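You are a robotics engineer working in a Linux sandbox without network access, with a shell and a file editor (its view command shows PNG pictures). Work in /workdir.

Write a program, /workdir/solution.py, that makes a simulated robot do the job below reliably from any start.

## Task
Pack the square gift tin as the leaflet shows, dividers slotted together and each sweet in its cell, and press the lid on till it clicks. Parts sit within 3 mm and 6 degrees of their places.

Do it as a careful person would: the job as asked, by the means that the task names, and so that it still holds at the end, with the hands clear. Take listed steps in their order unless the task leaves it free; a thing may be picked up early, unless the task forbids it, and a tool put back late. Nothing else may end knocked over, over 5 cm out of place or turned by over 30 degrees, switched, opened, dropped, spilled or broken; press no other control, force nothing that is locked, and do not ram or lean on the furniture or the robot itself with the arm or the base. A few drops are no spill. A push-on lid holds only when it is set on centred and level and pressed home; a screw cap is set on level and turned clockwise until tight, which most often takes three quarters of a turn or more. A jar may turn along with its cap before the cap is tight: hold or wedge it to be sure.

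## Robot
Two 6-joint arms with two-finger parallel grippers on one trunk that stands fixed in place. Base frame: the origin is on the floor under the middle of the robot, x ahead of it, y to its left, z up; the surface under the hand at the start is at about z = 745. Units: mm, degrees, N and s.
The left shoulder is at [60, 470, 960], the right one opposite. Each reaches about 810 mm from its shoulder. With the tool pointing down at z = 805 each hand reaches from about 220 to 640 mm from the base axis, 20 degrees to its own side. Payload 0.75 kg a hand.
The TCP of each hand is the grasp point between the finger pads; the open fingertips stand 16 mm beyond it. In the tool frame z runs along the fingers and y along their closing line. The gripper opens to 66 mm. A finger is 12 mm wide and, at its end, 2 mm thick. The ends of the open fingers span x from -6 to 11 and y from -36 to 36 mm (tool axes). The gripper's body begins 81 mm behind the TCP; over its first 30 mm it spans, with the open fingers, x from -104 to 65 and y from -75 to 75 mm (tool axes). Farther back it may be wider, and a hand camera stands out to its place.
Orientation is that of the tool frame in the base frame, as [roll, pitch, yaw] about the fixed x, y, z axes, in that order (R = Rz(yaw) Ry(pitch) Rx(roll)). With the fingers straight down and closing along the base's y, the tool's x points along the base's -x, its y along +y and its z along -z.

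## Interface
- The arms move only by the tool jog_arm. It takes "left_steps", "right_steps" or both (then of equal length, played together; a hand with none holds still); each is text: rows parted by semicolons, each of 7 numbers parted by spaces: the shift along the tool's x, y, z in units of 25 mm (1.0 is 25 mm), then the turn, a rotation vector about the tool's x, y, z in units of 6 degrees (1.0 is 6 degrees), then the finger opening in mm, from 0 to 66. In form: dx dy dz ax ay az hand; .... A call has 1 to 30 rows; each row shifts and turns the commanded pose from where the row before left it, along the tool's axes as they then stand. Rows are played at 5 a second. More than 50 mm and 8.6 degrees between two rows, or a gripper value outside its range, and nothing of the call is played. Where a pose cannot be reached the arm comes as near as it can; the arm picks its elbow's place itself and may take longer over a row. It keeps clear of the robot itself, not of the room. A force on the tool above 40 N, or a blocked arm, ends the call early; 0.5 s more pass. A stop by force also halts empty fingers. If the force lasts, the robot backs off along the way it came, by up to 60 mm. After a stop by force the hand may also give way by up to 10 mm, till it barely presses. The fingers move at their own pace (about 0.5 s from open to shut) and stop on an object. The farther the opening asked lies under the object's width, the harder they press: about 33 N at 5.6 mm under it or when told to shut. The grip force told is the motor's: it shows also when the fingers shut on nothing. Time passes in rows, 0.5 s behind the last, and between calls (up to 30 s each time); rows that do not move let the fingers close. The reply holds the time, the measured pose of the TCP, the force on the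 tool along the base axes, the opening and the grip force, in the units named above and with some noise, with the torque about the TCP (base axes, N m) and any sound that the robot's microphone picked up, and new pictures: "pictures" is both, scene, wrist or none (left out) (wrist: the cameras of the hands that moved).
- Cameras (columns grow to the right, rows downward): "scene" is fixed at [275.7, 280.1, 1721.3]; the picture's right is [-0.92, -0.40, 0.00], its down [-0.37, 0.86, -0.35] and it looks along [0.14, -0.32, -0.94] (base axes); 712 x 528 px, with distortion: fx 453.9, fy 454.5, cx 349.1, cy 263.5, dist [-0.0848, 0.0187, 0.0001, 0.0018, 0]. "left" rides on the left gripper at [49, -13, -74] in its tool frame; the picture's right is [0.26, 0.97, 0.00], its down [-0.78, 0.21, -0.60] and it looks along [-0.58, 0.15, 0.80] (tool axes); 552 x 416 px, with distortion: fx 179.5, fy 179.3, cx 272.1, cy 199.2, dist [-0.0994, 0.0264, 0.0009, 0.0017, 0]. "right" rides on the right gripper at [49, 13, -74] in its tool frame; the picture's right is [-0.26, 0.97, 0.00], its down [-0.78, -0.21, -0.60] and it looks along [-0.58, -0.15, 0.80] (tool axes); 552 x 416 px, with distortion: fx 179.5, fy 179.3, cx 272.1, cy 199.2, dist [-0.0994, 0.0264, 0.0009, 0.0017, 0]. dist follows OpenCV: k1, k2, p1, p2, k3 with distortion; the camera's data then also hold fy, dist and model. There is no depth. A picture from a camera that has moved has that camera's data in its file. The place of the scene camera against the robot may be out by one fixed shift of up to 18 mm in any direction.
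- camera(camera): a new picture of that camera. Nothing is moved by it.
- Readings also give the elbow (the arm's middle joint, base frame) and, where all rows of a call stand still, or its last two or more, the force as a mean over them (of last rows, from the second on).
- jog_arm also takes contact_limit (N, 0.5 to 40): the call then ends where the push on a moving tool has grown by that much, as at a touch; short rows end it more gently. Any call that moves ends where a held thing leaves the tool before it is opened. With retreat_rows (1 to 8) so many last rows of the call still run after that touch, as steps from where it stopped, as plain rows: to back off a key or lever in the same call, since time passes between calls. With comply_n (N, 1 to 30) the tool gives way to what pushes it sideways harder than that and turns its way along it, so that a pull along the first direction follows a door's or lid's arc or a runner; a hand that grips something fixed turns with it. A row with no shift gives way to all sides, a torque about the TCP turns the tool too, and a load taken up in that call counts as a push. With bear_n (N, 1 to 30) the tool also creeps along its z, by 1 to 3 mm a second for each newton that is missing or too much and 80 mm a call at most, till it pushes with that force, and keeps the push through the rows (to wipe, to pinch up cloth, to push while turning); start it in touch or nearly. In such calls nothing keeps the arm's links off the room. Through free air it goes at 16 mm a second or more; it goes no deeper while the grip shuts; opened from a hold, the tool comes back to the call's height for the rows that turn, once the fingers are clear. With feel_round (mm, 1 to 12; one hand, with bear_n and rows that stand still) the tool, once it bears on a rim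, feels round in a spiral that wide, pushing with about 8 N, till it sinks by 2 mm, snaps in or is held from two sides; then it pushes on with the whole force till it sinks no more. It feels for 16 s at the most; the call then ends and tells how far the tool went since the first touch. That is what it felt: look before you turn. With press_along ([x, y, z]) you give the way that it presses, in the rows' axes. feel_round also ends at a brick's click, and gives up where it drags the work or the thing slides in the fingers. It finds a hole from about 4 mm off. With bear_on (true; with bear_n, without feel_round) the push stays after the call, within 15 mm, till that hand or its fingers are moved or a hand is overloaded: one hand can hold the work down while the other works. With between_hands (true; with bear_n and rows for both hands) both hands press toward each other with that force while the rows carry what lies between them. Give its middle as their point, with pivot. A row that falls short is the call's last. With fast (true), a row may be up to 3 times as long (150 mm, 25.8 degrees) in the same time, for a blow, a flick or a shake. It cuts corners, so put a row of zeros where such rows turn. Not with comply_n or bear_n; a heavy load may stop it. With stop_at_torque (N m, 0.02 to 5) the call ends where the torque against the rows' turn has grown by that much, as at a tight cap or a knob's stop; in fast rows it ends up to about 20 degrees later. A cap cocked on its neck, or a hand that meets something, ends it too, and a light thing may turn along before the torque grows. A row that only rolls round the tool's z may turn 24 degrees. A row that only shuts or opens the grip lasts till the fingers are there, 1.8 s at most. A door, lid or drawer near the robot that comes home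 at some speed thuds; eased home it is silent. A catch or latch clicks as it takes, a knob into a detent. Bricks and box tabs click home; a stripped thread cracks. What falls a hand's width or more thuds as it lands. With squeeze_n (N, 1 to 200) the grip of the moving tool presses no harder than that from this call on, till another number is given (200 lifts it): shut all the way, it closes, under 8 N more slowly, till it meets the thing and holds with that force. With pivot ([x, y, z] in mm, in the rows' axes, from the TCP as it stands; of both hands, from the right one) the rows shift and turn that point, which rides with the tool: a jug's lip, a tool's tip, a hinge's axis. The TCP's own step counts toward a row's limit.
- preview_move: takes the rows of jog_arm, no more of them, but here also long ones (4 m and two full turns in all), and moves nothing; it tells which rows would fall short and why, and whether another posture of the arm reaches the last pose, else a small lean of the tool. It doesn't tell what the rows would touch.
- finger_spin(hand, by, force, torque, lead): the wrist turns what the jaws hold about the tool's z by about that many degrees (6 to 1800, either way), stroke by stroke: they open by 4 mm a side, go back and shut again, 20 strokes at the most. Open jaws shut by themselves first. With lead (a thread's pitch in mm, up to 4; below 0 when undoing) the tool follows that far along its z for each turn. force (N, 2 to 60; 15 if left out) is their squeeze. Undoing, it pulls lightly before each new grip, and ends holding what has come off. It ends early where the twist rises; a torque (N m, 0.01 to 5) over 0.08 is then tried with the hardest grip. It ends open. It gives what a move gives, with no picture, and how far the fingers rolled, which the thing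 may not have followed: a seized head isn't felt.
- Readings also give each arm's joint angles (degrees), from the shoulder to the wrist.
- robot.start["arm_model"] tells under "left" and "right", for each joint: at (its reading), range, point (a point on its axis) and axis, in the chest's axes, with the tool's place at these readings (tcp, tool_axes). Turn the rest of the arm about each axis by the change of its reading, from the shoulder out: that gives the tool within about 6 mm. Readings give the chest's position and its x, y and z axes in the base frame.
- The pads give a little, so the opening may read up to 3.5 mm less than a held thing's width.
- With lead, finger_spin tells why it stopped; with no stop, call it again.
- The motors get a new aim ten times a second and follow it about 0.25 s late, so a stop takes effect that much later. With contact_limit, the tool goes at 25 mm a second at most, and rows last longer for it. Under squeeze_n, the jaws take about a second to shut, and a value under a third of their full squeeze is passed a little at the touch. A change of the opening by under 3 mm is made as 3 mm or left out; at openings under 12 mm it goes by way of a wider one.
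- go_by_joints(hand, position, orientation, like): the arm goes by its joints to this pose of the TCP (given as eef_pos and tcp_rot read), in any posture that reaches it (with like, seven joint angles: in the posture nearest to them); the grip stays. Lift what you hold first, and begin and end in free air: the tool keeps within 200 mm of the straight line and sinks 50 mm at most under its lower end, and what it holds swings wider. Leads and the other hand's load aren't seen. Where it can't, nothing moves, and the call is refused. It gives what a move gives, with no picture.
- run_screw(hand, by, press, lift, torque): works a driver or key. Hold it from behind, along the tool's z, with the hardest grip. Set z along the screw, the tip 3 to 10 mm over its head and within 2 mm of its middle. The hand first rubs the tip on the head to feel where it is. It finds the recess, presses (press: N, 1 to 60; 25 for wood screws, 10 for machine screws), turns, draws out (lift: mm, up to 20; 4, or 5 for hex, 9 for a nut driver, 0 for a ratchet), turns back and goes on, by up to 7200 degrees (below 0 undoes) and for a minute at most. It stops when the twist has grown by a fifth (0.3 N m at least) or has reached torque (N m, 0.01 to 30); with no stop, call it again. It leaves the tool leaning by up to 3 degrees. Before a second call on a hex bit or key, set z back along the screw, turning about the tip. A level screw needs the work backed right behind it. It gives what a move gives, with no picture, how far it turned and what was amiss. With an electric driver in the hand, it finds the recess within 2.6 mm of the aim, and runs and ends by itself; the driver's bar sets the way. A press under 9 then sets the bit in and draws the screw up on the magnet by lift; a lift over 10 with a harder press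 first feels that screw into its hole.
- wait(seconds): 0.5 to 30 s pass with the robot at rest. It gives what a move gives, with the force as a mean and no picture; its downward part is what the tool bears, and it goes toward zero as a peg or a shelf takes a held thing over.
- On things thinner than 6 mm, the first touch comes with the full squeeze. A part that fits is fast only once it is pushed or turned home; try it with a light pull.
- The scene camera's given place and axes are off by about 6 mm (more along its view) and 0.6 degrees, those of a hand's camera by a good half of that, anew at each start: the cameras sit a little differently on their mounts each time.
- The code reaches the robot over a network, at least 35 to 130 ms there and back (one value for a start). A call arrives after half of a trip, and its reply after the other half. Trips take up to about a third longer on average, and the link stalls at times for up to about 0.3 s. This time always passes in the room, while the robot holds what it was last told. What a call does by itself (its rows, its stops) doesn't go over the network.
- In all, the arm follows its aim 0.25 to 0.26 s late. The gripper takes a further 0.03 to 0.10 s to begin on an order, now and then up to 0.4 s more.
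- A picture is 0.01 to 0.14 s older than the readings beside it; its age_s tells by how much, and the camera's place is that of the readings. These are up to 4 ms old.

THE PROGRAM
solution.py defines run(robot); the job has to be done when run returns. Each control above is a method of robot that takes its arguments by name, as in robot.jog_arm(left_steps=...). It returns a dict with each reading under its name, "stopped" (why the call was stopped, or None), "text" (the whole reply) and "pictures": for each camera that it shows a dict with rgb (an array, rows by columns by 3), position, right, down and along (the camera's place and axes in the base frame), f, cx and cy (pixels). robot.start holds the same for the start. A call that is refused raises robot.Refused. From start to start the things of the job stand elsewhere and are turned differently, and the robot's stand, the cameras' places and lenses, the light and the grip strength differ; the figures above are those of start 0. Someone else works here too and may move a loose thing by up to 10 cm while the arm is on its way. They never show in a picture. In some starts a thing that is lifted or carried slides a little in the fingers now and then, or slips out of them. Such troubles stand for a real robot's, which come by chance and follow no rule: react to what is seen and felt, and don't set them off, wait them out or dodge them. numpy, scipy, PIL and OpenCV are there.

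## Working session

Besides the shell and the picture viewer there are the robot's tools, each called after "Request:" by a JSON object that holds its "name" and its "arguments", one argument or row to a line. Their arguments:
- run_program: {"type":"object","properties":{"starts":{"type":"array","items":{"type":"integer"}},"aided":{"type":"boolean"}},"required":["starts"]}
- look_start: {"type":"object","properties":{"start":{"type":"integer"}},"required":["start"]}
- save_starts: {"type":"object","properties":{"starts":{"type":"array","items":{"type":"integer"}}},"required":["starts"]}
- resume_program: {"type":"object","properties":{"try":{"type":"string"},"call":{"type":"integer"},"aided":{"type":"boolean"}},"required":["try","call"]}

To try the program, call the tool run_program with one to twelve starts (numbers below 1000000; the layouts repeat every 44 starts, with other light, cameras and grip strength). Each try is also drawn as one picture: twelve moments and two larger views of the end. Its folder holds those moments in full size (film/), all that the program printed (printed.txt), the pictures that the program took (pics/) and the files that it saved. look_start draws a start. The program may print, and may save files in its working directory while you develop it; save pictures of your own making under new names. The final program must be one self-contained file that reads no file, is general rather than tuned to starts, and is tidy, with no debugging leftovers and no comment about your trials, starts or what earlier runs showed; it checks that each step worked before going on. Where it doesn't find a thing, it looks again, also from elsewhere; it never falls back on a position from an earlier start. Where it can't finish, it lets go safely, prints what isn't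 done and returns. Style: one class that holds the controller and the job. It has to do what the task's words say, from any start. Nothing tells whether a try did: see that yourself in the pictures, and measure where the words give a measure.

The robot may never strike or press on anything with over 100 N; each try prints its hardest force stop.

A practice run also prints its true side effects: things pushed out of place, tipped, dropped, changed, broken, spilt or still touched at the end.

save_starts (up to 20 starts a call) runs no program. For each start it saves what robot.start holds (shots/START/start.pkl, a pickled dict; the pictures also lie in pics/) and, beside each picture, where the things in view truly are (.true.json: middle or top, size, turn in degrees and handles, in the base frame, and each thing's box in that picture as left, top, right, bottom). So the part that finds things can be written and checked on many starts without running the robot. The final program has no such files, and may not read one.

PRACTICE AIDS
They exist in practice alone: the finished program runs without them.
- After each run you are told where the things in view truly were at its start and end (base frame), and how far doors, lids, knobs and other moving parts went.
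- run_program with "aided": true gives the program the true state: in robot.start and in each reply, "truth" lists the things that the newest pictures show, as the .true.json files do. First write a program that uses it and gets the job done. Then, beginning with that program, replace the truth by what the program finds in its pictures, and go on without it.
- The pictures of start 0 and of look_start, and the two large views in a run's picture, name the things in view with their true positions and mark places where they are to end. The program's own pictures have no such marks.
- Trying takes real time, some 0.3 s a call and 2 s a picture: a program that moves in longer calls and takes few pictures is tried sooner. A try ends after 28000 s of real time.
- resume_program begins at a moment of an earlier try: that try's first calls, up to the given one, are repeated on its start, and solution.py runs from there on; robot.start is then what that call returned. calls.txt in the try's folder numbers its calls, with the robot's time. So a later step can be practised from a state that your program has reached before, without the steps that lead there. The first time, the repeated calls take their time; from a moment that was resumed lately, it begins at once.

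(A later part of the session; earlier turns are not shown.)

```bash
cd /workdir; cat src/e_see.py src/g_job.py
```

```text
    # --------------------------------------------------------------------- finding the things

    def park(self, side):
        pose = shift(360, SIGN[side] * 430, 1000) @ pointing_down(-SIGN[side] * 30, 5)
        if np.linalg.norm((self.tool(side) - pose)[:3, 3]) > 30:
            self.travel(side, pose)

    def look_around(self, side, spots):
        """Pictures of one spot (x, y, distance) after another."""
        for spot in spots:
            pose = lookout(side, *spot)
            if pose is not None:
                self.park(OTHER[side])
                self.travel(side, pose)
                yield self.look(side)

    def contents(self, tin, kinds=tuple(SIZE)):
        """What is in the tin, as solids."""
        return [placed(body(kind, 1.5), tin @ place) for kind, place in self.packed if kind in kinds]

    def carried(self):
        return [placed(body(arm.load, 2), self.tool(side) @ arm.hold) for side, arm in self.arms.items() if arm.load]

    def spot_tin(self, view):
        """Measures the tin in a picture that shows most of it: where it was last, or anywhere else."""
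        def guesses():
            if self.tin is not None:
                yield self.tin
            for _, pose in find("tin", view, (280, 740, -300, 300), 2, self.carried()):
                yield pose if self.tin is None else turned_like(pose, self.tin, 90)

        for guess in guesses():
            seen = fit("tin", guess, [view], (8, 8, 6, 2.5, 2.5, 3), 14, self.contents(guess) + self.carried())
            if seen.count > 90 and seen.share > 0.74:
                return seen
        return None

    def find_tin(self, side):
        near = [] if self.tin is None else [(*self.tin[:2, 3], 330)]
        spots = near + [(470, 0, 400), (470, 120, 380), (470, -120, 380), (590, 0, 380), (380, 0, 340)]
        overview = [self.look("scene")] if self.tin is None else []
        for view in itertools.chain(overview, self.look_around(side, spots)):
            seen = self.spot_tin(view)
            if seen:
                self.tin, self.tin_lost = level(seen.pose @ shift(z=TIN_TOP), TABLE), False
                return
        raise RuntimeError("the tin is not to be seen")

    def learn(self, view, seen, stay):
        """Adds a sighting of the tin, or of the fingers if there is no stay, to the calibration."""
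        doubt = np.diag(np.repeat((0.1, 0.3) if stay is None else (0.35, 0.12), 3)) ** 2
        weight = np.linalg.cholesky(inverse(inverse(seen.information + 1e-4 * np.eye(6)) + doubt)).T
        self.sightings.append(SimpleNamespace(side=view.side, joints=view.joints, pose=seen.pose, stay=stay,
                                              weight=weight, from_camera=inverse(view.pose) @ seen.pose))
        self.model = explain(self.sightings, {side: arm.given_mount for side, arm in self.arms.items()})
        self.tin = self.model.tin.get(stay, self.tin)
        for side, arm in self.arms.items():
            arm.offset, arm.mount = self.model.offset[side], self.model.mount[side]

    def find_fingers(self, side):
        """Finds how the camera sits on the hand, from the fingers in its picture."""
        self.set_fingers(side, SHOWN_GAP)
        for view in self.look_around(side, [(x, SIGN[side] * y, 330) for x, y in ((440, 300), (480, 200), (400, 100))]):
            view.hands = []
            seen = fit("fingers", view.tool, [view], (3.5, 3.5, 3.5, 0.4, 0.4, 0.4), 20)
            if seen.share > 0.8:
                self.learn(view, seen, None)
                return
        raise RuntimeError(f"the {side} camera does not show its fingers")

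    def sight_tin(self, side, count):
        """Sights the tin from so many sides; gives the evidence that its x axis runs from guide to guide."""
        arm, evidence = self.arms[side], []
        self.park(OTHER[side])
        self.set_fingers(side, 0)
        good = viewpoints(side, arm.camera, arm.mount, [("tin", self.tin, (3, 3, 3, 2, 2, 2), [], [])])
        known = [seen.joints for seen in self.sightings if seen.side == side and seen.stay == self.stay]
        for pose in varied(side, good[:len(good) // 3 + 1], count + 4, known):
            self.travel(side, pose)
            view = self.look(side)
            seen = self.spot_tin(view)
            if seen:
                self.learn(view, seen, self.stay)
                evidence.append(guide_evidence(view, seen.pose) - guide_evidence(view, seen.pose @ turn("z", 90)))
                if len(evidence) == count:
                    return sum(evidence)
        raise RuntimeError(f"the {side} camera cannot measure the tin")

    def calibrate(self):
        """Has both cameras sight the tin, which must stay put meanwhile; lays its x axis from guide to guide."""
        self.sightings = [seen for seen in self.sightings if seen.stay != self.stay]
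        self.tin_lost = True
        evidence = sum(self.sight_tin(side, count) for side, count in ((RIGHT, 3), (LEFT, 6), (RIGHT, 3)))
        if sum(seen.stay == self.stay for seen in self.model.used) < 10:
            raise RuntimeError("the sightings of the tin disagree")
        self.stay, self.tin_lost = self.stay + 1, False
        if evidence < 0:
            self.tin = self.tin @ turn("z", 90)

    def surroundings(self, kind, pose):
        """The solids that may hide a thing at this pose, and those that look like it."""
        solids = [placed(wall, self.tin) for wall in TIN_WALLS]
        solids += self.contents(self.tin, [other for other in SIZE if other != kind])
        alike = self.contents(self.tin, [kind])
        if kind in ("card", "blondie"):
            alike += [placed(body(kind, 1.5), thing.pose) for thing in self.stock(kind)
                      if not overlaps(kind, pose, thing.pose[:3, 3]) or thing.pose[2, 3] < pose[2, 3] - 12]
        if kind == "card" and apart(pose, self.tin) > 120 and pose[2, 3] < TABLE + FOOT[kind] + 4:
            solids.append(placed(RACK, pose))
        return solids, alike

    def measure(self, kind, guess, views, spread, radius, share=0.45):
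        """A thing's pose near the guess, or None if no such share of its edges bears it out."""
        solids, alike = self.surroundings(kind, guess)
        covered = kind == "blondie" and blocked(carry(guess, (0, 0, 60)), carry(guess, [(0, 0, 25)]), alike)[0]
        fits = [fit("covered blondie" if covered else kind, guess, views, spread, radius, solids, alike)]
        if kind == "card" and spread[0] > 3:
            along = lengthwise(views, fits[0].pose, alike)
            if abs(along) > 6:
                fits.insert(0, fit(kind, fits[0].pose @ shift(along), views, spread, radius, solids, alike))
        if kind == "fudge":
            across = np.take(spread, (1, 0, 2, 4, 3, 5))
            fits.append(fit(kind, guess @ turn("z", 90), views, across, radius, solids, alike))
        seen = max(fits, key=lambda result: result.count * result.share)
        if kind == "fudge" and sum(pecan_evidence(view, seen.pose, solids) for view in views) < 0:
            seen.pose = seen.pose @ turn("z", 90)
        count, share = (50, share + 0.15) if kind == "lid" else (12, share)
        return seen if seen.count >= count and seen.share > share else None

    def measure_in_cell(self, kind, middle, views, share=0.35):
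        """Measures a sweet near the middle of a cell, or else anywhere in it."""
        for spread, radius in (((3, 3, 0.3, 0.3, 0.3, 4), 14), ((7, 7, 0.3, 0.3, 0.3, 20), 24)):
            seen = self.measure(kind, middle, views, spread, radius, share)
            if seen and apart(seen.pose, middle) < 20:
                return seen
        return None

    def take_stock(self, side, wanted, spots):
        """Looks from one spot after another until it has found the wanted number of each kind of thing."""
        self.forget(*wanted)
        self.set_fingers(side, 0)
        tin = [placed(body("tin", 4), self.tin)]
        for view in self.look_around(side, spots):
            x, y, _ = carry(view.tool, (0, 0, view.tool[2, 3] - TABLE))
            span = view.pose[2, 3] - TABLE
            area = (max(self.edge + 10, x - span), min(860, x + span), y - span, y + span)
            for kind, count in wanted.items():
                for score, guess in find(kind, view, area, count + 1, tin):
                    seen = self.measure(kind, guess, [view], (8 if kind == "card" else 3, 3, 1, 0.3, 0.3, 4), 7)
                    if not seen:
                        continue
                    merit = score * seen.share
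                    if kind == "card":      # a short stretch of green may be anything
                        merit *= ramp(seen.count, 20, 45)
                    same = [t for t in self.loose if t.kind == kind and overlaps(kind, t.pose, seen.pose[:3, 3])]
                    if merit > max((thing.merit for thing in same), default=0.05):
                        self.loose = [thing for thing in self.loose if not any(thing is old for old in same)]
                        notched = notches(view, seen.pose) if kind == "card" else 0.0
                        self.loose.append(loose_thing(kind, level(seen.pose), merit, notched))
            self.loose.sort(key=lambda thing: -thing.merit)
            if all(sum(thing.merit > LOOKS[kind][1] for thing in self.stock(kind)) >= count
                   for kind, count in wanted.items()):
                break
        self.loose = [thing for kind in SIZE for thing in self.stock(kind)[:wanted.get(kind)]]

    def stock(self, kind):
        return [thing for thing in self.loose if thing.kind == kind]

    def forget(self, *kinds):
        """Has the things of these kinds looked for anew."""
        self.loose = [thing for thing in self.loose if thing.kind not in kinds]

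    def measure_tin(self, views):
        """Measures the tin near its last place; gives the pictures, each placed so that it agrees with the tin."""
        solids = self.contents(self.tin) + self.carried()
        seen = views and fit("tin", level(self.tin, TABLE), views, (4, 4, 0.4, 0.15, 0.15, 2), 15, solids)
        if not seen or seen.count < 16 or seen.share < (0.62 if seen.count < 100 else 0.56):
            self.tin_lost = True
            raise RuntimeError("the tin is not where it was")
        self.tin = seen.pose
        for view in views if len(views) > 1 else []:
            alone = fit("tin", self.tin, [view], (0.7, 0.7, 0.5, 0.2, 0.2, 0.2), 4, solids)
            view.pose = self.tin @ inverse(alone.pose) @ view.pose
        return views

    def look_at_tin(self, *cameras):
        return self.measure_tin([self.look(camera) for camera in cameras])

    def look_into_tin(self, *sides):
        """Pictures of the tin from over each of its quarters."""
        views, (x, y) = [], self.tin[:2, 3]
        for side in sides:
            self.set_fingers(side, 48)
            views += self.look_around(side, itertools.product((x - 30, x + 70), (y - 30, y + 30), [210]))
        return self.measure_tin(views)

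    def confirm(self, side, thing):
        """Measures a loose thing from close by, and from either side if it does not show well."""
        if thing.kind == "tin":
            self.look_at_tin(side)
            thing.pose = self.tin
            return
        here = self.tool(side)
        for aside in (0, 14, -14):
            if aside:
                self.move(side, within_reach(side, shift(z=15) @ here @ shift(y=aside)))
            view = self.look(side)
            seen = self.measure(thing.kind, thing.pose, [view], (4, 4, 0.5, 0.2, 0.2, 3), 14)
            if seen:
                break
        else:
            self.forget(thing.kind)
            raise RuntimeError(f"the {thing.kind} is not where it was")
        if aside:
            self.move(side, here)
        thing.pose, thing.inspected = level(seen.pose), True
        if thing.kind == "card":
            thing.notched = max(thing.notched, notches(view, seen.pose))

    def follow(self, side, spread, *watcher):
        """Measures the tin, unless the lid hides it, and how the held thing sits in the fingers; gives its pose."""
        arm, cameras = self.arms[side], (side, *watcher)
        self.check_hold(side)
        views = [self.look(camera) for camera in cameras] if arm.load == "lid" else self.look_at_tin(*cameras)
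        guess = views[0].tool @ arm.hold
        seen = (self.measure(arm.load, guess, views, spread, 14)
                or self.measure(arm.load, guess, views, np.multiply(spread, 2.5), 36)
                or self.measure(arm.load, guess, views, spread, 14, share=0.28))
        if not seen:
            raise RuntimeError(f"the {arm.load} does not show in the fingers")
        pose = turned_like(seen.pose, guess, PERIOD[arm.load])
        arm.hold = inverse(views[0].tool) @ pose
        return pose

    # -------------------------------------------------------------------------------- the job

    def free_hands(self):
        return [side for side in (RIGHT, LEFT) if not self.arms[side].load]

    def recover(self, trouble):
        """Gets the hands clear after something went wrong, the upper one first, and finds the tin again."""
        print(f"Trying again: {trouble}.")
        self.reply = self.robot.wait(seconds=1)
        halted = any(arm.lost_aim for arm in self.arms.values())
        for side, arm in sorted(self.arms.items(), key=lambda item: -self.tool(item[0])[2, 3]):
            if (not self.holds(side) or arm.load == "tin") and not arm.opening:
                self.release(side, LET_GO)
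            self.lift(side)
            if halted and not arm.load:
                self.park(side)
        if self.tin_lost:
            self.find_tin(self.free_hands()[0])

    def persist(self, step, *arguments):
        """Does a step, and does it anew where something goes wrong."""
        trouble = None
        for _ in range(7):
            try:
                if trouble:
                    self.recover(trouble)
                return step(*arguments)
            except (RuntimeError, self.robot.Refused) as error:
                trouble = error
        raise trouble

    def first_look(self):
        for side in self.arms:
            self.park(side)
        self.find_tin(RIGHT)
        for side in self.arms:
            self.find_fingers(side)

    def survey(self):
        """Finds the things round the tin, and the table's edge."""
        self.take_stock(RIGHT, {"fudge": 4, "blondie": 2}, SURVEY[RIGHT])
        self.take_stock(LEFT, {"card": 4, "lid": 1}, SURVEY[LEFT])
        points = [np.zeros((0, 3))] + [border(lid.pose, 194, 194) for lid in self.stock("lid")]
        points += [border(card.pose, 182, 24) for card in self.stock("card")]
        sweets = [thing.pose[:2, 3] for kind in ("fudge", "blondie") for thing in self.stock(kind)]
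        if sweets:
            middle, size, angle = cv2.minAreaRect(np.float32(sweets))
            self.tray = shift(*middle, TABLE) @ turn("z", angle)
            points.append(border(self.tray, size[0] + 82, size[1] + 82))
        self.obstacles = np.concatenate(points)
        self.edge = np.r_[self.obstacles, border(self.tin, 186, 186)][:, 0].min()
        for view in self.look_around(LEFT, [(self.edge - 20, 0, 330)]):
            self.edge = table_edge(view, self.edge)

    def draw_tin(self):
        """Slides the tin by its wall to a spot where both arms reach into it, unless it still stands there."""
        def stands_at(spot, within):
            return apart(spot, self.tin) < within and abs(wrap(yaw_of(spot) - yaw_of(self.tin), 90)) < 10

        if self.spot is not None and stands_at(self.spot, 25):
            return
        for path in itertools.islice(slides(self.tin, self.model.tin[0], self.obstacles, self.edge), 40):
            spot = path[-1]
            if not stands_at(spot, 12):
                way = min((plan(side, "tin", self.tin, spot, self.tin) for side in self.free_hands()),
                          key=lambda way: way.cost)
                if way.cost == math.inf:
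                    continue
                self.pick(way, loose_thing("tin", self.tin))
                for pose in path:
                    self.move(way.side, self.holding(way.side, inverse(self.tin) @ pose @ way.put), 8)
                    self.tin = pose
                self.release(way.side, 12)
            self.spot = spot
            return

    def fetch(self, kind, place):
        """Picks up the next thing of a kind: dividers with their slots up first, then what lies in the tin."""
        def way_for(thing):
            return route(kind, thing.pose, place, self.tin, [cell for step, cell in self.to_do() if step == "snowball"])

        def rank(thing):
            return -thing.notched, not in_cell(kind, thing.pose, self.tin), -apart(thing.pose, shift(*shoulder(RIGHT)))

        if not self.stock(kind):
            self.search(kind)
        if kind == "lid":
            self.look_into_tin(LEFT)
        for thing in self.stock(kind):
            if kind == "blondie" and thing.pose[2, 3] > TABLE + place[2, 3] + 12:
                self.unstack(thing)
            if kind in ("card", "fudge") and not thing.inspected:       # slots and pecans show only from close by
                way = way_for(thing)
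                if way.cost < math.inf:
                    self.hover(way, thing)
        for thing in sorted(self.stock(kind), key=rank):
            self.way = way_for(thing)
            if self.way.cost < math.inf and (thing.notched > 0.15 or len(self.packed) >= 2):
                self.pick(self.way, thing)
                return
        self.forget(kind)
        raise RuntimeError(f"no fitting {kind} is within reach")

    def search(self, kind):
        """Looks for the things of a kind that are not packed yet: in the tin's free cells, then on the table."""
        side, found = RIGHT if kind in SWEETS else LEFT, []
        spots = SURVEY[side]
        if kind in SWEETS and self.tray is not None:
            spots = [(self.tray[0, 3] + x, self.tray[1, 3], 220) for x in (60, -30, 130)] + spots
        if kind in SWEETS:
            views = self.look_into_tin(RIGHT, LEFT)
            for _, place in self.to_do()[:-1]:
                seen = self.measure_in_cell(kind, self.tin @ place, views, 0.35 if kind == "snowball" else 0.6)
                if seen and not any(overlaps(kind, pose, seen.pose[:3, 3]) for pose in found):
                    found.append(seen.pose)
        missing = sum(step == kind for step, _ in self.to_do()) - len(found)
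        if missing > 0:
            self.take_stock(side, {kind: missing}, spots)
        self.loose += [loose_thing(kind, pose) for pose in found]

    def judge(self, kind, place, pose, within):
        """Counts a thing as packed if it sits so near its place, else as loose.

        A divider can only ride up. A pecan that lies crosswise passes only at the last of the limits.
        """
        off = self.offset(kind, place, pose)
        if kind == "card":
            home = off[2] + TIN_IN * abs(math.radians(off[4])) < within
        else:
            home = math.hypot(*off[:2]) < within and (kind == "snowball" or abs(off[5]) < 2 * within)
        if kind == "fudge" and abs(wrap(yaw_of(pose) - yaw_of(self.tin), 180)) > 45:
            home = home and within >= LIMITS[-1]
        if home:
            self.packed.append((kind, place))
        else:
            self.loose.append(loose_thing(kind, pose))

    def to_do(self):
        return [(kind, place) for kind, place in STEPS if not any(np.allclose(place, done) for _, done in self.packed)]

    def pack(self, kind, place):
        """Takes a thing to its place, and anew until it is seen to sit there."""
        count = len(self.packed)
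        for attempt in range(6):
            self.draw_tin()
            if len(self.free_hands()) == 2:
                self.fetch(kind, place)
            way = self.way
            if kind in SWEETS:
                self.set_sweet(way)
                guess = self.tin @ way.stop @ turn("z", yaw_of(way.put @ inverse(way.take)))
                seen = self.measure_in_cell(kind, guess, self.look_at_tin(way.side))
                if not seen:
                    self.forget(kind)
                    raise RuntimeError(f"the {kind} is not in its cell")
                self.judge(kind, place, seen.pose, (1.3 if kind == "blondie" else 1.7) + 0.2 * attempt)
            else:
                (self.slot_card if kind == "card" else self.set_lid)(way)
                self.packed.append((kind, place))
            if len(self.packed) > count:
                return
        raise RuntimeError(f"the {kind} does not come to sit in its place")

    def review(self, newest, within):
        """Looks whether all that is packed sits in its place, the newest kind of thing so near to it."""
        views = self.look_into_tin(RIGHT, LEFT)
        for kind, place in sorted(self.packed, key=lambda entry: entry[1][2, 3]):
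            self.packed = [entry for entry in self.packed if entry[1] is not place]
            if kind == "card":
                seen = self.measure(kind, self.tin @ place, views, (0.3, 1, 5, 2, 2, 0.5), 14, 0.3)
            else:
                seen = self.measure_in_cell(kind, self.tin @ place, views)
            if seen and not (kind == "blondie" and self.stock(kind)):       # not one that lies on a loose one
                self.judge(kind, place, seen.pose, within if kind == newest else LIMITS[-1])
            else:
                self.loose.append(loose_thing(kind, seen.pose if seen else self.tin @ place))

    def fill(self, steps):
        """Does what is left of these steps of the leaflet, far places first; tells whether anything was left."""
        count = len(self.packed)
        for kind, places in steps:
            for place in sorted(places, key=lambda place: -apart(self.tin @ place, shift(*shoulder(RIGHT)))):
                if any(place is left for _, left in self.to_do()):
                    self.persist(self.pack, kind, place)
        return len(self.packed) > count

    def withdraw(self):
        """Lets go of anything still held and takes both hands clear."""
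        self.tin_lost = False
        for side in self.arms:
            if self.holds(side):
                self.set_down(side, self.arms[side].source)
        for side in self.arms:
            self.park(side)

    def finish(self):
        """Follows the leaflet; after each kind of thing it looks the whole tin over and mends what is amiss."""
        for count in (2, 4, 5, 6):
            for within in LIMITS:
                if self.fill(LEAFLET[:count]):
                    self.persist(self.review, LEAFLET[count - 1][0], within)
        self.fill(LEAFLET)

    def run(self):
        try:
            for step in (self.first_look, self.calibrate, self.survey, self.draw_tin, self.calibrate):
                self.persist(step)
            self.finish()
            print("The tin is packed and its lid has clicked.")
        except Exception as trouble:
            print(f"Not done: {', '.join(kind for kind, _ in self.to_do())} ({trouble}).")
        try:
            self.persist(self.withdraw)
        except Exception as trouble:
            print(f"The hands are not clear ({trouble}).")
```

```bash
cd /workdir && cat src/b_vis.py
```

```text
# ------------------------------------------------------------------------------------ vision

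def project(view, points):
    local = (points - view.pose[:3, 3]) @ view.pose[:3, :3]
    depth = np.maximum(local[..., 2], 1e-3)
    x, y = np.clip(local[..., 0] / depth, -9, 9), np.clip(local[..., 1] / depth, -9, 9)
    k1, k2, p1, p2, k3 = view.dist
    r = x * x + y * y
    gain = 1 + np.polyval([k3, k2, k1, 0], np.minimum(r, view.field))
    bent = np.stack([x * gain + 2 * p1 * x * y + p2 * (r + 2 * x * x),
                     y * gain + 2 * p2 * x * y + p1 * (r + 2 * y * y)], -1)
    return bent * view.focal + view.centre


def in_picture(view, pixels, border=3):
    return np.all((pixels > border) & (pixels < np.array(view.rgb.shape[1::-1]) - 1 - border), -1)


def sample(image, pixels):
    return cv2.remap(image, pixels.astype(np.float32), None, cv2.INTER_LINEAR, borderMode=cv2.BORDER_REPLICATE)


def make_view(picture):
    pose = shift(*picture["position"])
    pose[:3, :3] = Rotation.from_matrix(np.array([picture[k] for k in ("right", "down", "along")]).T).as_matrix()
    focal = np.array([picture["f"], picture.get("fy", picture["f"])])
    centre = np.array([picture["cx"], picture["cy"]]) - 0.5
    return SimpleNamespace(rgb=np.asarray(picture["rgb"], np.float32), pose=pose, focal=focal, centre=centre,
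                           dist=picture.get("dist", np.zeros(5)), field=1.6 * np.sum((centre / focal) ** 2),
                           side=None, hands=[])


def ramp(value, low, high):
    return np.clip((value - low) / (high - low), 0, 1)


def colour(name, rgb):
    """How surely (0 to 1) each pixel has the named colour."""
    r, g, b = np.moveaxis(rgb / (rgb.max(-1, keepdims=True) + 12), -1, 0)
    if name == "green":
        return ramp(g - np.maximum(r, b) + 0.07 * ramp(rgb[..., 1], 60, 25) * ramp(g - b, 0.15, 0.3), 0.03, 0.14)
    if name == "red":
        return ramp(r - g - np.abs(g - b), 0.22, 0.42)
    if name == "orange":
        return ramp(rgb @ np.float32([1, -0.5, -0.65]), 22, 90)
    return ramp(g - b, 0.05, 0.14) * ramp(2 * g - r - b, -0.12, -0.04) * ramp(r - g, -0.05, -0.01)


# Each kind of edge: the colour mix that rises outward across it, the colour that must end there,
# and the rise that counts as a clear edge.
EDGE_KINDS = {"rim": ((1, -2, 1), None, 24), "floor": ((0.5, 0, -1), None, 12), "red": ((-1, 2, -1), None, 40),
              "frill": ((1, -1, 0), None, 14), "case": ((0, 1, 0), None, 40), "any": ((1, 1, 1), None, 30),
              "dark": ((0.3, 0.4, 0.3), None, 40), "pecan": ((-0.7, -0.3, 0.8), None, 20),
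              "green": ((0.8, 0, 0.2), "green", 24), "orange": ((-1, 0.5, 0.65), "orange", 26),
              "brown": ((-0.3, 1, 0.1), None, 32), "shade": ((-0.5, -0.5, 0), None, 24)}


def edge(kind, start, end, outward, spacing=4.0):
    """Points along a straight edge, with its direction and a step toward its outer side."""
    start, end = np.array(start, float), np.array(end, float)
    length = np.linalg.norm(end - start)
    count = max(1, round(length / spacing))
    points = start + np.outer((np.arange(count) + 0.5) / count, end - start)
    return kind, points, np.tile((end - start) / length, (count, 1)), np.tile(np.array(outward, float), (count, 1))


def outline(kind, size, eye, spacing=(2, 2, 2.5), bevel=2.4):
    """The edges of a box that part it from its background as seen from the eye."""
    half = np.array(size) / 2
    middle = np.array([0, 0, half[2]])
    edges = []
    for along, sa, sb in itertools.product(range(3), (1, -1), (1, -1)):
        axis, a, b = np.roll(np.eye(3), -along, 0) * [[1], [sa], [sb]]
        at = middle + (a + b) * half
        if ((eye - at) @ a > 0) != ((eye - at) @ b > 0) and half[along] > 2:
            outward = np.cross(axis, eye - at)
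            outward *= np.sign(outward @ (a + b)) / np.linalg.norm(outward)
            at = at + bevel * (outward - a - b)
            run = axis * (half - bevel - 1)
            edges.append(edge(kind, at - run, at + run, outward, spacing[along]))
    return edges


def square(edges_of_side, eye):
    """The edges of one side of a square thing, repeated on all four."""
    edges = []
    for k in range(4):
        quarter = turn("z", 90 * k)[:3, :3]
        edges += [(kind, *(part @ quarter.T for part in parts)) for kind, *parts in edges_of_side(eye @ quarter)]
    return edges


def tin_edges(eye):
    def side(eye):
        band = (1.95, 0, -13 if eye[0] - TIN_OUT > 0.02 * (eye[2] - TIN_TOP) else 0)
        edges = [edge("rim", (91.2, -86, TIN_TOP), (91.2, 86, TIN_TOP), band)]
        for a, b in ((-86, -38), (-22, 22), (38, 86)):
            kind, points, along, outward = edge("floor", (TIN_IN, a, TIN_FLOOR), (TIN_IN, b, TIN_FLOOR), (1, 0, 0))
            mouth = points + (eye - points) * (TIN_TOP - TIN_FLOOR) / (eye[2] - TIN_FLOOR)
            seen = np.abs(mouth[:, :2]).max(1) < TIN_IN - 5
            edges.append((kind, points[seen], along[seen], outward[seen]))
        return edges
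    return square(side, eye)


def lid_edges(eye):
    half, top = SIZE["lid"][0] / 2, SIZE["lid"][2]

    def side(eye):
        z = LID_BEAD if eye[0] > half else top
        return [edge("rim", (LID_PRINT, -80, top), (LID_PRINT, 80, top), (half - LID_PRINT, 0, 0)),
                edge("red", (half, -86, z), (half, 86, z), (1, 0, 0))]
    return square(side, eye)


def circle(count):
    angle = np.linspace(0, 2 * math.pi, count, endpoint=False)
    return np.c_[np.cos(angle), np.sin(angle), 0 * angle]


def ball_edge(eye):
    """The outline of a snowball where it stands out of its case."""
    sight, outward = eye - (0, 0, FRILL_TOP), circle(36)
    frame, sine = Rotation.align_vectors([sight], [(0, 0, 1)])[0], BALL_RADIUS / np.linalg.norm(sight)
    normal = frame.apply(outward * math.sqrt(1 - sine ** 2) + (0, 0, sine))
    far, along = normal[:, 2] > 0.3, frame.apply(np.cross((0, 0, 1), outward))
    return "any", normal[far] * BALL_RADIUS + (0, 0, FRILL_TOP), along[far], normal[far]


def snowball_edges(eye):
    """Where the red paper case meets the ball, the outline of the case, and that of the ball over it."""
    outward = circle(36)
    inner, top, foot = (outward * radius + (0, 0, z) for radius, z in CASE_RINGS)
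    facing = np.sum((eye - top) * outward, 1) / (eye - top)[:, 2]
    outer = np.where(facing[:, None] > 0.3, foot, top)
    near, along = facing > -0.3, np.cross((0, 0, 1), outward)
    return [("frill", inner[near], along[near], outward[near]), ("case", outer[near], along[near], outward[near]),
            ball_edge(eye)]


def fudge_edges(eye):
    """Its outline, and that of the oval pecan, which lies along its x axis."""
    ring = circle(30)
    outward = ring / PECAN / np.linalg.norm(ring / PECAN, axis=1, keepdims=True)
    pecan = "pecan", (ring + (0, 0, 1)) * PECAN, np.cross((0, 0, 1), outward), outward
    return outline("brown", SIZE["fudge"], eye) + [pecan]


def blondie_edges(eye):
    """Its outline, and the top edges of the sides that face the eye, as these may lie in deep shade."""
    around = [("crust" if points[:, 2].min() > 14 else kind, points, *rest)
              for kind, points, *rest in outline("orange", SIZE["blondie"], eye)]
    top = edge("shade", (15.9, -13.5, 16.7), (15.9, 13.5, 16.7), (1, 0, 0), 1.6)
    return around + square(lambda eye: [top] * int(eye[0] > 24), eye)


def finger_edges(eye):
    one = [edge("dark", (9.6, 2.2, 12.1), (13.5, 11.1, -7.5), (0.5, 1, 0.5), 2.5),
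           edge("dark", (7.6, 0, 15.67), (-0.3, 0, 15.67), (0, -1, 0.5), 1.3),
           edge("dark", (-3.3, 0.57, 10), (-14.5, 3.68, -21), (-0.3, -1, 0), 4)]
    return [(kind, (points + (0, SHOWN_GAP / 2, 0)) * flip, along * flip, outward * flip)
            for kind, points, along, outward in one for flip in ((1, 1, 1), (1, -1, 1))]


EDGES = {"tin": tin_edges, "lid": lid_edges, "card": lambda eye: outline("green", SIZE["card"], eye, (4, 4, 2), 0),
         "snowball": snowball_edges, "fudge": fudge_edges, "blondie": blondie_edges, "fingers": finger_edges,
         "covered blondie": lambda eye: outline("brown", SIZE["blondie"], eye)}


def edge_strength(kind, profiles, width):
    """How clearly an edge shows at each half pixel of each profile; 1 is a clear edge."""
    if kind == "crust":                     # bright light bleaches a blondie's top
        return np.maximum(edge_strength("orange", profiles, width), edge_strength("shade", profiles, width) / 4)
    mix, inside, clear = EDGE_KINDS[kind]
    signal = (100 * np.log(profiles + 20) if kind in ("frill", "case", "pecan") else profiles) @ np.float32(mix) / clear
    strength = 4 * ndimage.gaussian_filter1d(signal, 1.2, axis=1, order=1)
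    if kind == "any":
        strength = 4 * np.linalg.norm(ndimage.gaussian_filter1d(profiles, 1.2, axis=1, order=1), axis=2) / clear
    if kind == "rim":
        ridge = -10 * ndimage.gaussian_filter1d(signal, 2, axis=1, order=2)
        strength = np.where(width[:, None] < 2.6, ridge, strength)
    if inside:
        member = colour(inside, profiles)
        ends = ndimage.maximum_filter1d(np.roll(member, 3, 1), 3, axis=1) - np.roll(member, -4, 1)
        strength *= ramp(ndimage.maximum_filter1d(ends, 3, axis=1), 0.1, 0.5)
    return strength


def visible_edges(view, kind, pose, solids=(), alike=()):
    """The edge points of a thing that no solid hides and that lie on no like-coloured one, by kind of edge.

    Each has its pixel, the edge's direction and outward normal there, the width of the band
    outside it, and its motion along the normal per unit of the thing's own twist.
    """
    eye = view.pose[:3, 3]
    edges = sorted(EDGES[kind](carry(inverse(pose), eye)), key=lambda e: e[0])
    for name, group in itertools.groupby(edges, key=lambda e: e[0]):
        points, along, outward = (np.concatenate(part) for part in list(zip(*group))[1:])
        world = carry(pose, points)
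        pixels = project(view, world)
        seen = in_picture(view, pixels) & ~blocked(eye, world, [*view.hands, *solids])
        seen &= ~blocked(eye, world, alike, 0, 1 if name == "shade" else 9)
        if seen.any():
            points, along, outward, pixels = points[seen], along[seen], outward[seen], pixels[seen]
            flow = np.stack([project(view, carry(pose, points + 0.1 * axis)) - pixels for axis in np.eye(3)], -1) * 10
            tangent = np.einsum("nij,nj->ni", flow, along)
            tangent /= np.linalg.norm(tangent, axis=1, keepdims=True) + 1e-9
            normal = tangent[:, ::-1] * (1, -1)
            width = np.einsum("ni,nij,nj->n", normal, flow, outward)
            normal *= np.where(width < 0, -1, 1)[:, None]
            pull = np.einsum("ni,nij->nj", normal, flow)
            yield SimpleNamespace(name=name, pixels=pixels, tangent=tangent, normal=normal, width=np.abs(width),
                                  motion=np.c_[pull, np.radians(np.cross(points, pull))])


def search_edges(view, kind, pose, radius, solids, alike):
    """Looks across each visible edge point, up to radius pixels either way.

    Gives the strengths found, each point's motion, where on its profile the edge is expected, and
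    whether that edge shows in any light.
    """
    steps = np.arange(-2 * radius - 8, 2 * radius + 9) / 2
    found = [(np.zeros((0, len(steps) - 14)), np.zeros((0, 6)), np.zeros(0), np.zeros(0, bool))]
    for part in visible_edges(view, kind, pose, solids, alike):
        line = part.pixels[:, None] + part.normal[:, None] * steps[:, None]
        profiles = np.mean([sample(view.rgb, line + k * part.tangent[:, None]) for k in (-1.5, -0.5, 0.5, 1.5)], 0)
        found.append((edge_strength(part.name, profiles, part.width)[:, 7:-7], part.motion,
                      np.where((part.name == "rim") & (part.width < 2.6), part.width / 2, 0),
                      np.full(len(line), part.name not in ("floor", "shade"))))
    return [np.concatenate(part) for part in zip(*found)]


def vote(strength, motion, mean, spread):
    """The twist that lays most edge points on an edge, by a narrowing random search."""
    random = np.random.default_rng(0)
    middle = strength.shape[1] // 2
    votes = np.pad(ramp(strength, 0.25, 1), ((0, 0), (1, 1)))
    tries = mean + random.normal(size=(4000, 6)) * spread
    for blur in np.geomspace(max(middle / 6, 2), 2, 6):
        smooth = ndimage.gaussian_filter1d(ndimage.maximum_filter1d(votes, int(blur) | 1, axis=1), blur / 1.5, axis=1)
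        smooth[:, [0, -1]] = 0
        index = np.clip(np.rint(2 * tries @ motion.T).astype(int) + middle + 1, 0, votes.shape[1] - 1)
        score = smooth[np.arange(len(motion)), index].sum(1) - 0.3 * np.sum(((tries - mean) / spread) ** 2, 1)
        best = tries[np.argsort(-score)[:60]]
        a, b, c = random.integers(60, size=(3, 1500))
        tries = np.r_[best, best[a // 2] + 0.45 * (best[b] - best[c])]
    return best[0]


def nearest_peaks(strength, expected, radius):
    """Offset (pixels) and weight of the edge on each profile that is clearest and nearest."""
    before, here, after = strength[:, :-2], strength[:, 1:-1], strength[:, 2:]
    place = (np.arange(here.shape[1]) - here.shape[1] // 2) / 2 - expected[:, None]
    merit = np.where((here >= before) & (here > after), here, 0) / (1 + (place / radius) ** 2)
    at = np.arange(len(here)), merit.argmax(1)
    curve = np.minimum(before[at] - 2 * here[at] + after[at], -1e-6)
    offset = place[at] + np.clip((before[at] - after[at]) / curve, -1, 1) / 4
    return offset, ramp(here[at], 0.3, 1) * (merit[at] > 0)


def fit(kind, guess, views, spread, radius=6, solids=(), alike=()):
    """Refines a thing's pose on its edges. Spread is the guess's doubt in the thing's own axes.

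    The result holds the pose, how many edge points agree with it, their share of those that
    should show, and the pose's information matrix.
    """
    spread = np.array(spread, float)
    result = SimpleNamespace(pose=guess, count=0.0, share=0.0, information=np.zeros((6, 6)))
    for span in [r for r in (radius, radius // 3) if r > 4] + [4, 2, 2]:
        found = [search_edges(view, kind, result.pose, span, solids, alike) for view in views]
        strength, motion, expected, sure = (np.concatenate(part) for part in zip(*found))
        if len(motion) < 6:
            result.count = result.share = 0.0
            break
        back = untwist(inverse(result.pose) @ guess)
        if span > 4:
            result.pose = result.pose @ twist(vote(strength, motion, back, spread))
            continue
        offset, clear = nearest_peaks(strength, expected, span)
        step = np.zeros(6)
        for scale in np.geomspace(span / 2, 0.4, 5):
            weight = clear / (1 + ((motion @ step - offset) / scale) ** 2) / 0.7 ** 2
            result.information = motion.T @ (motion * weight[:, None])
            step = np.linalg.solve(result.information + np.diag(spread ** -2),
                                   motion.T @ (weight * offset) + back / spread ** 2)
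        result.pose = result.pose @ twist(step)
        agree = (clear > 0.15) & (np.abs(motion @ step - offset) < 0.9)
        result.count, result.share = float(agree.sum()), max(agree.mean(), agree[sure].sum() / max(sure.sum(), 30))
    return result


# What each thing looks like from above: the height to look at, the score that is worth a closer look,
# and zones (feature, weight, from, to) given as distances outside its footprint.
LOOKS = {"tin": (TIN_TOP, 0.1, [("rim", 0.7, -4, 4), ("cream", 0.3, -22, -5), ("cream", -0.4, 6, 16),
                                ("rim", -1.0, -93, -9), ("red", -1.5, -10, -4)]),
         "lid": (17, 0.4, [("red", 0.8, -10, -1), ("red", -0.8, 6, 16), ("rim", 0.5, -96, -14)]),
         "card": (22, 0.35, [("green", 1, -2, 1.5), ("green", -0.7, 12, 22), ("red", -1, -2, 20)]),
         "fudge": (16, 0.55, [("dark", 1, -8, -1), ("dark", -1, 8, 14)]),
         "blondie": (13, 0.5, [("orange", 1, -16, -1), ("orange", -1, 7, 13)]),
         "snowball": (FRILL_TOP, 0.25, [("line", 1, -2, 2), ("line", -1, -17, -7), ("line", -0.5, 9, 14),
                                        ("dark", -2, -17, -5), ("orange", -2, -17, 0)])}


def features(view, pixels, pitch):
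    """Maps (0 to 1) of what marks the things, on a level plane whose points show at these pixels."""
    smooth = cv2.GaussianBlur(view.rgb, (0, 0), 0.6)
    redness = smooth @ np.float32([1, -2, 1]) / (cv2.dilate(smooth[..., 0], np.ones((5, 5))) + 40)
    thin = cv2.morphologyEx(np.maximum(redness, -0.03), cv2.MORPH_TOPHAT, np.ones((9, 9)))
    rgb = sample(view.rgb, pixels)
    r, g, b = np.moveaxis(rgb / (cv2.medianBlur(np.uint8(rgb), int(80 / pitch) | 1) + np.float32(8)), -1, 0)
    line = cv2.morphologyEx(g, cv2.MORPH_BLACKHAT, cv2.getStructuringElement(cv2.MORPH_ELLIPSE, (7, 7)))
    maps = {name: colour(name, rgb) for name in ("green", "red", "cream")}
    maps.update(rim=sample(cv2.dilate(ramp(thin, 0.06, 0.16), np.ones((2, 2))), pixels), line=ramp(line, 0.04, 0.16),
                dark=ramp(g, 0.8, 0.62) * ramp(g - b, 0.22, 0.12), orange=ramp(g - b, 0.08, 0.18) * ramp(r, 0.4, 0.55))
    return maps


def find(kind, view, area, count=1, solids=()):
    """The likeliest places of a kind of thing within an area (x from, x to, y from, y to), best first."""
    height, least, zones = LOOKS[kind]
    length, width, _ = SIZE[kind]
    pitch = 3.0 if width > 100 else 1.5
    foot = TABLE + FOOT[kind]
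    extent = math.ceil((math.hypot(length, width) / 2 + 22) / pitch)
    xs, ys = (np.arange(low - extent * pitch, high + extent * pitch, pitch) for low, high in (area[:2], area[2:]))
    plane = np.stack(np.meshgrid(xs, ys, [foot + height], indexing="ij"), -1)[:, :, 0]
    pixels = project(view, plane)
    free = ~blocked(view.pose[:3, 3], plane[::3, ::3].reshape(-1, 3), [*view.hands, *solids])
    free = np.kron(free.reshape(plane[::3, ::3].shape[:2]), np.ones((3, 3)))[:len(xs), :len(ys)]
    seen = in_picture(view, pixels) * free
    maps = {name: np.float32(feature * seen) for name, feature in features(view, pixels, pitch).items()}
    grid = np.stack(np.meshgrid(*[np.arange(-extent, extent + 1) * pitch] * 2, indexing="ij"), -1)
    best, heading = np.full(seen.shape, -9.0), np.zeros(seen.shape)
    for yaw in range(0, PERIOD[kind], 3 if length > 100 else 15):
        local = np.abs(grid @ turn("z", yaw)[:2, :2])
        outside = np.hypot(*local.T) - length / 2 if kind == "snowball" else (local - (length / 2, width / 2)).max(-1)
        kernels = {}
        for name, weight, low, high in zones:
            zone = (outside >= low) & (outside <= high)
            kernels[name] = kernels.get(name, 0) + weight * zone / zone.sum()
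        score = sum(cv2.filter2D(maps[name], -1, np.float32(kernel)) for name, kernel in kernels.items())
        heading[score > best] = yaw
        best = np.maximum(best, score)
    best, heading, plane = (part[extent:-extent, extent:-extent] for part in (best, heading, plane))
    places = []
    while len(places) < count and best.max() > least:
        at = np.unravel_index(best.argmax(), best.shape)
        places.append((best[at], shift(*plane[at][:2], foot) @ turn("z", heading[at])))
        best[overlaps(kind, places[-1][1], plane)] = -9
    return places


def overlaps(kind, pose, points):
    """Whether a thing of the same kind at these points would be the one at this pose."""
    local = np.abs(carry(inverse(pose), points))
    return (local[..., 0] < 0.85 * SIZE[kind][0]) & (local[..., 1] < max(0.85 * SIZE[kind][1], 24))


def marks(view, pose, points, step, solids=()):
    """Colours at those points of a thing that show, and on both sides of each, one step away."""
    world = carry(pose, np.array(points, float) + np.multiply.outer((0, 1, -1), step)[:, None])
    pixels = project(view, world)
    hidden = blocked(view.pose[:3, 3], world.reshape(-1, 3), [*view.hands, *solids]).reshape(3, -1)
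    return np.log(sample(view.rgb, pixels) + 20)[:, np.all(in_picture(view, pixels) & ~hidden, 0)]


def guide_evidence(view, tin):
    """Above zero where the dark guides show on the walls that this pose of the tin puts them on."""
    points = list(itertools.product((-86, 86), (-33, -27, 27, 33), (12, 18, 24, 30)))
    here, *beside = marks(view, tin, points, (0, 19, 0), [placed(wall, tin) for wall in TIN_WALLS])[..., 1]
    return float(np.sum(np.clip(np.min(beside, 0) - here, 0, 0.4) - 0.15))


def notches(view, card):
    """How much a divider's top edge differs at the slots from the edge beside them."""
    found = []
    for slot in (-SLOT, SLOT):
        points = list(itertools.product(slot + np.arange(-3, 4), [0], (25, 28)))
        here, before, after = marks(view, card, points, (9, 0, 0))
        if len(here) == len(points):
            change = np.linalg.norm(here - (before + after) / 2, axis=1) - np.linalg.norm(before - after, axis=1) / 2
            found.append(np.sort(change)[-4:].mean())
    return min(found, default=0.0)


def pecan_evidence(view, fudge, solids):
    """Above zero where the oval pecan lies along the x axis of this pose of the fudge."""
    points = list(itertools.product((-1, 0, 1), (-1, 0, 1), PECAN[2:]))
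    along, across = (marks(view, fudge, points, step, solids)[1:] @ EDGE_KINDS["pecan"][0]
                     for step in np.eye(3)[:2] * np.mean(PECAN[:2]))
    return across.mean() - along.mean() if along.size and across.size else 0.0


def lengthwise(views, card, alike):
    """How far along its x axis a divider's green lies from where this pose has it."""
    world = carry(card, [(x, 0, 26.5) for x in range(-129, 130)])
    green, shifts = np.zeros(len(world)), np.arange(-40, 41)
    for view in views:
        eye, pixels = view.pose[:3, 3], project(view, world)
        seen = in_picture(view, pixels) & ~blocked(eye, world, view.hands) & ~blocked(eye, world, alike, 0, 9)
        green += seen * (colour("green", sample(view.rgb, pixels[None])[0]) - 0.4)
    return shifts[np.argmax(np.convolve(green, np.ones(179), "valid") - 0.1 * np.abs(shifts))]


def table_edge(view, known):
    """The x of the table's front edge, which is known to lie before that x."""
    xs = np.arange(known + 12, 130, -2.0)
    plane = np.stack(np.meshgrid(xs, np.arange(-160, 161, 8.0), [TABLE], indexing="ij"), -1)[:, :, 0]
    pixels = project(view, plane)
    seen = in_picture(view, pixels) & ~blocked(view.pose[:3, 3], plane.reshape(-1, 3), view.hands).reshape(len(xs), -1)
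    blue = np.log(sample(view.rgb, pixels)[..., 2] + 20)
    for row in range(6, len(xs)):
        both = seen[row] & seen[row - 6]
        if both.sum() < 8 or np.mean(blue[row - 6, both] - blue[row, both] > 0.25) > 0.7:
            return xs[row]
    return known
```

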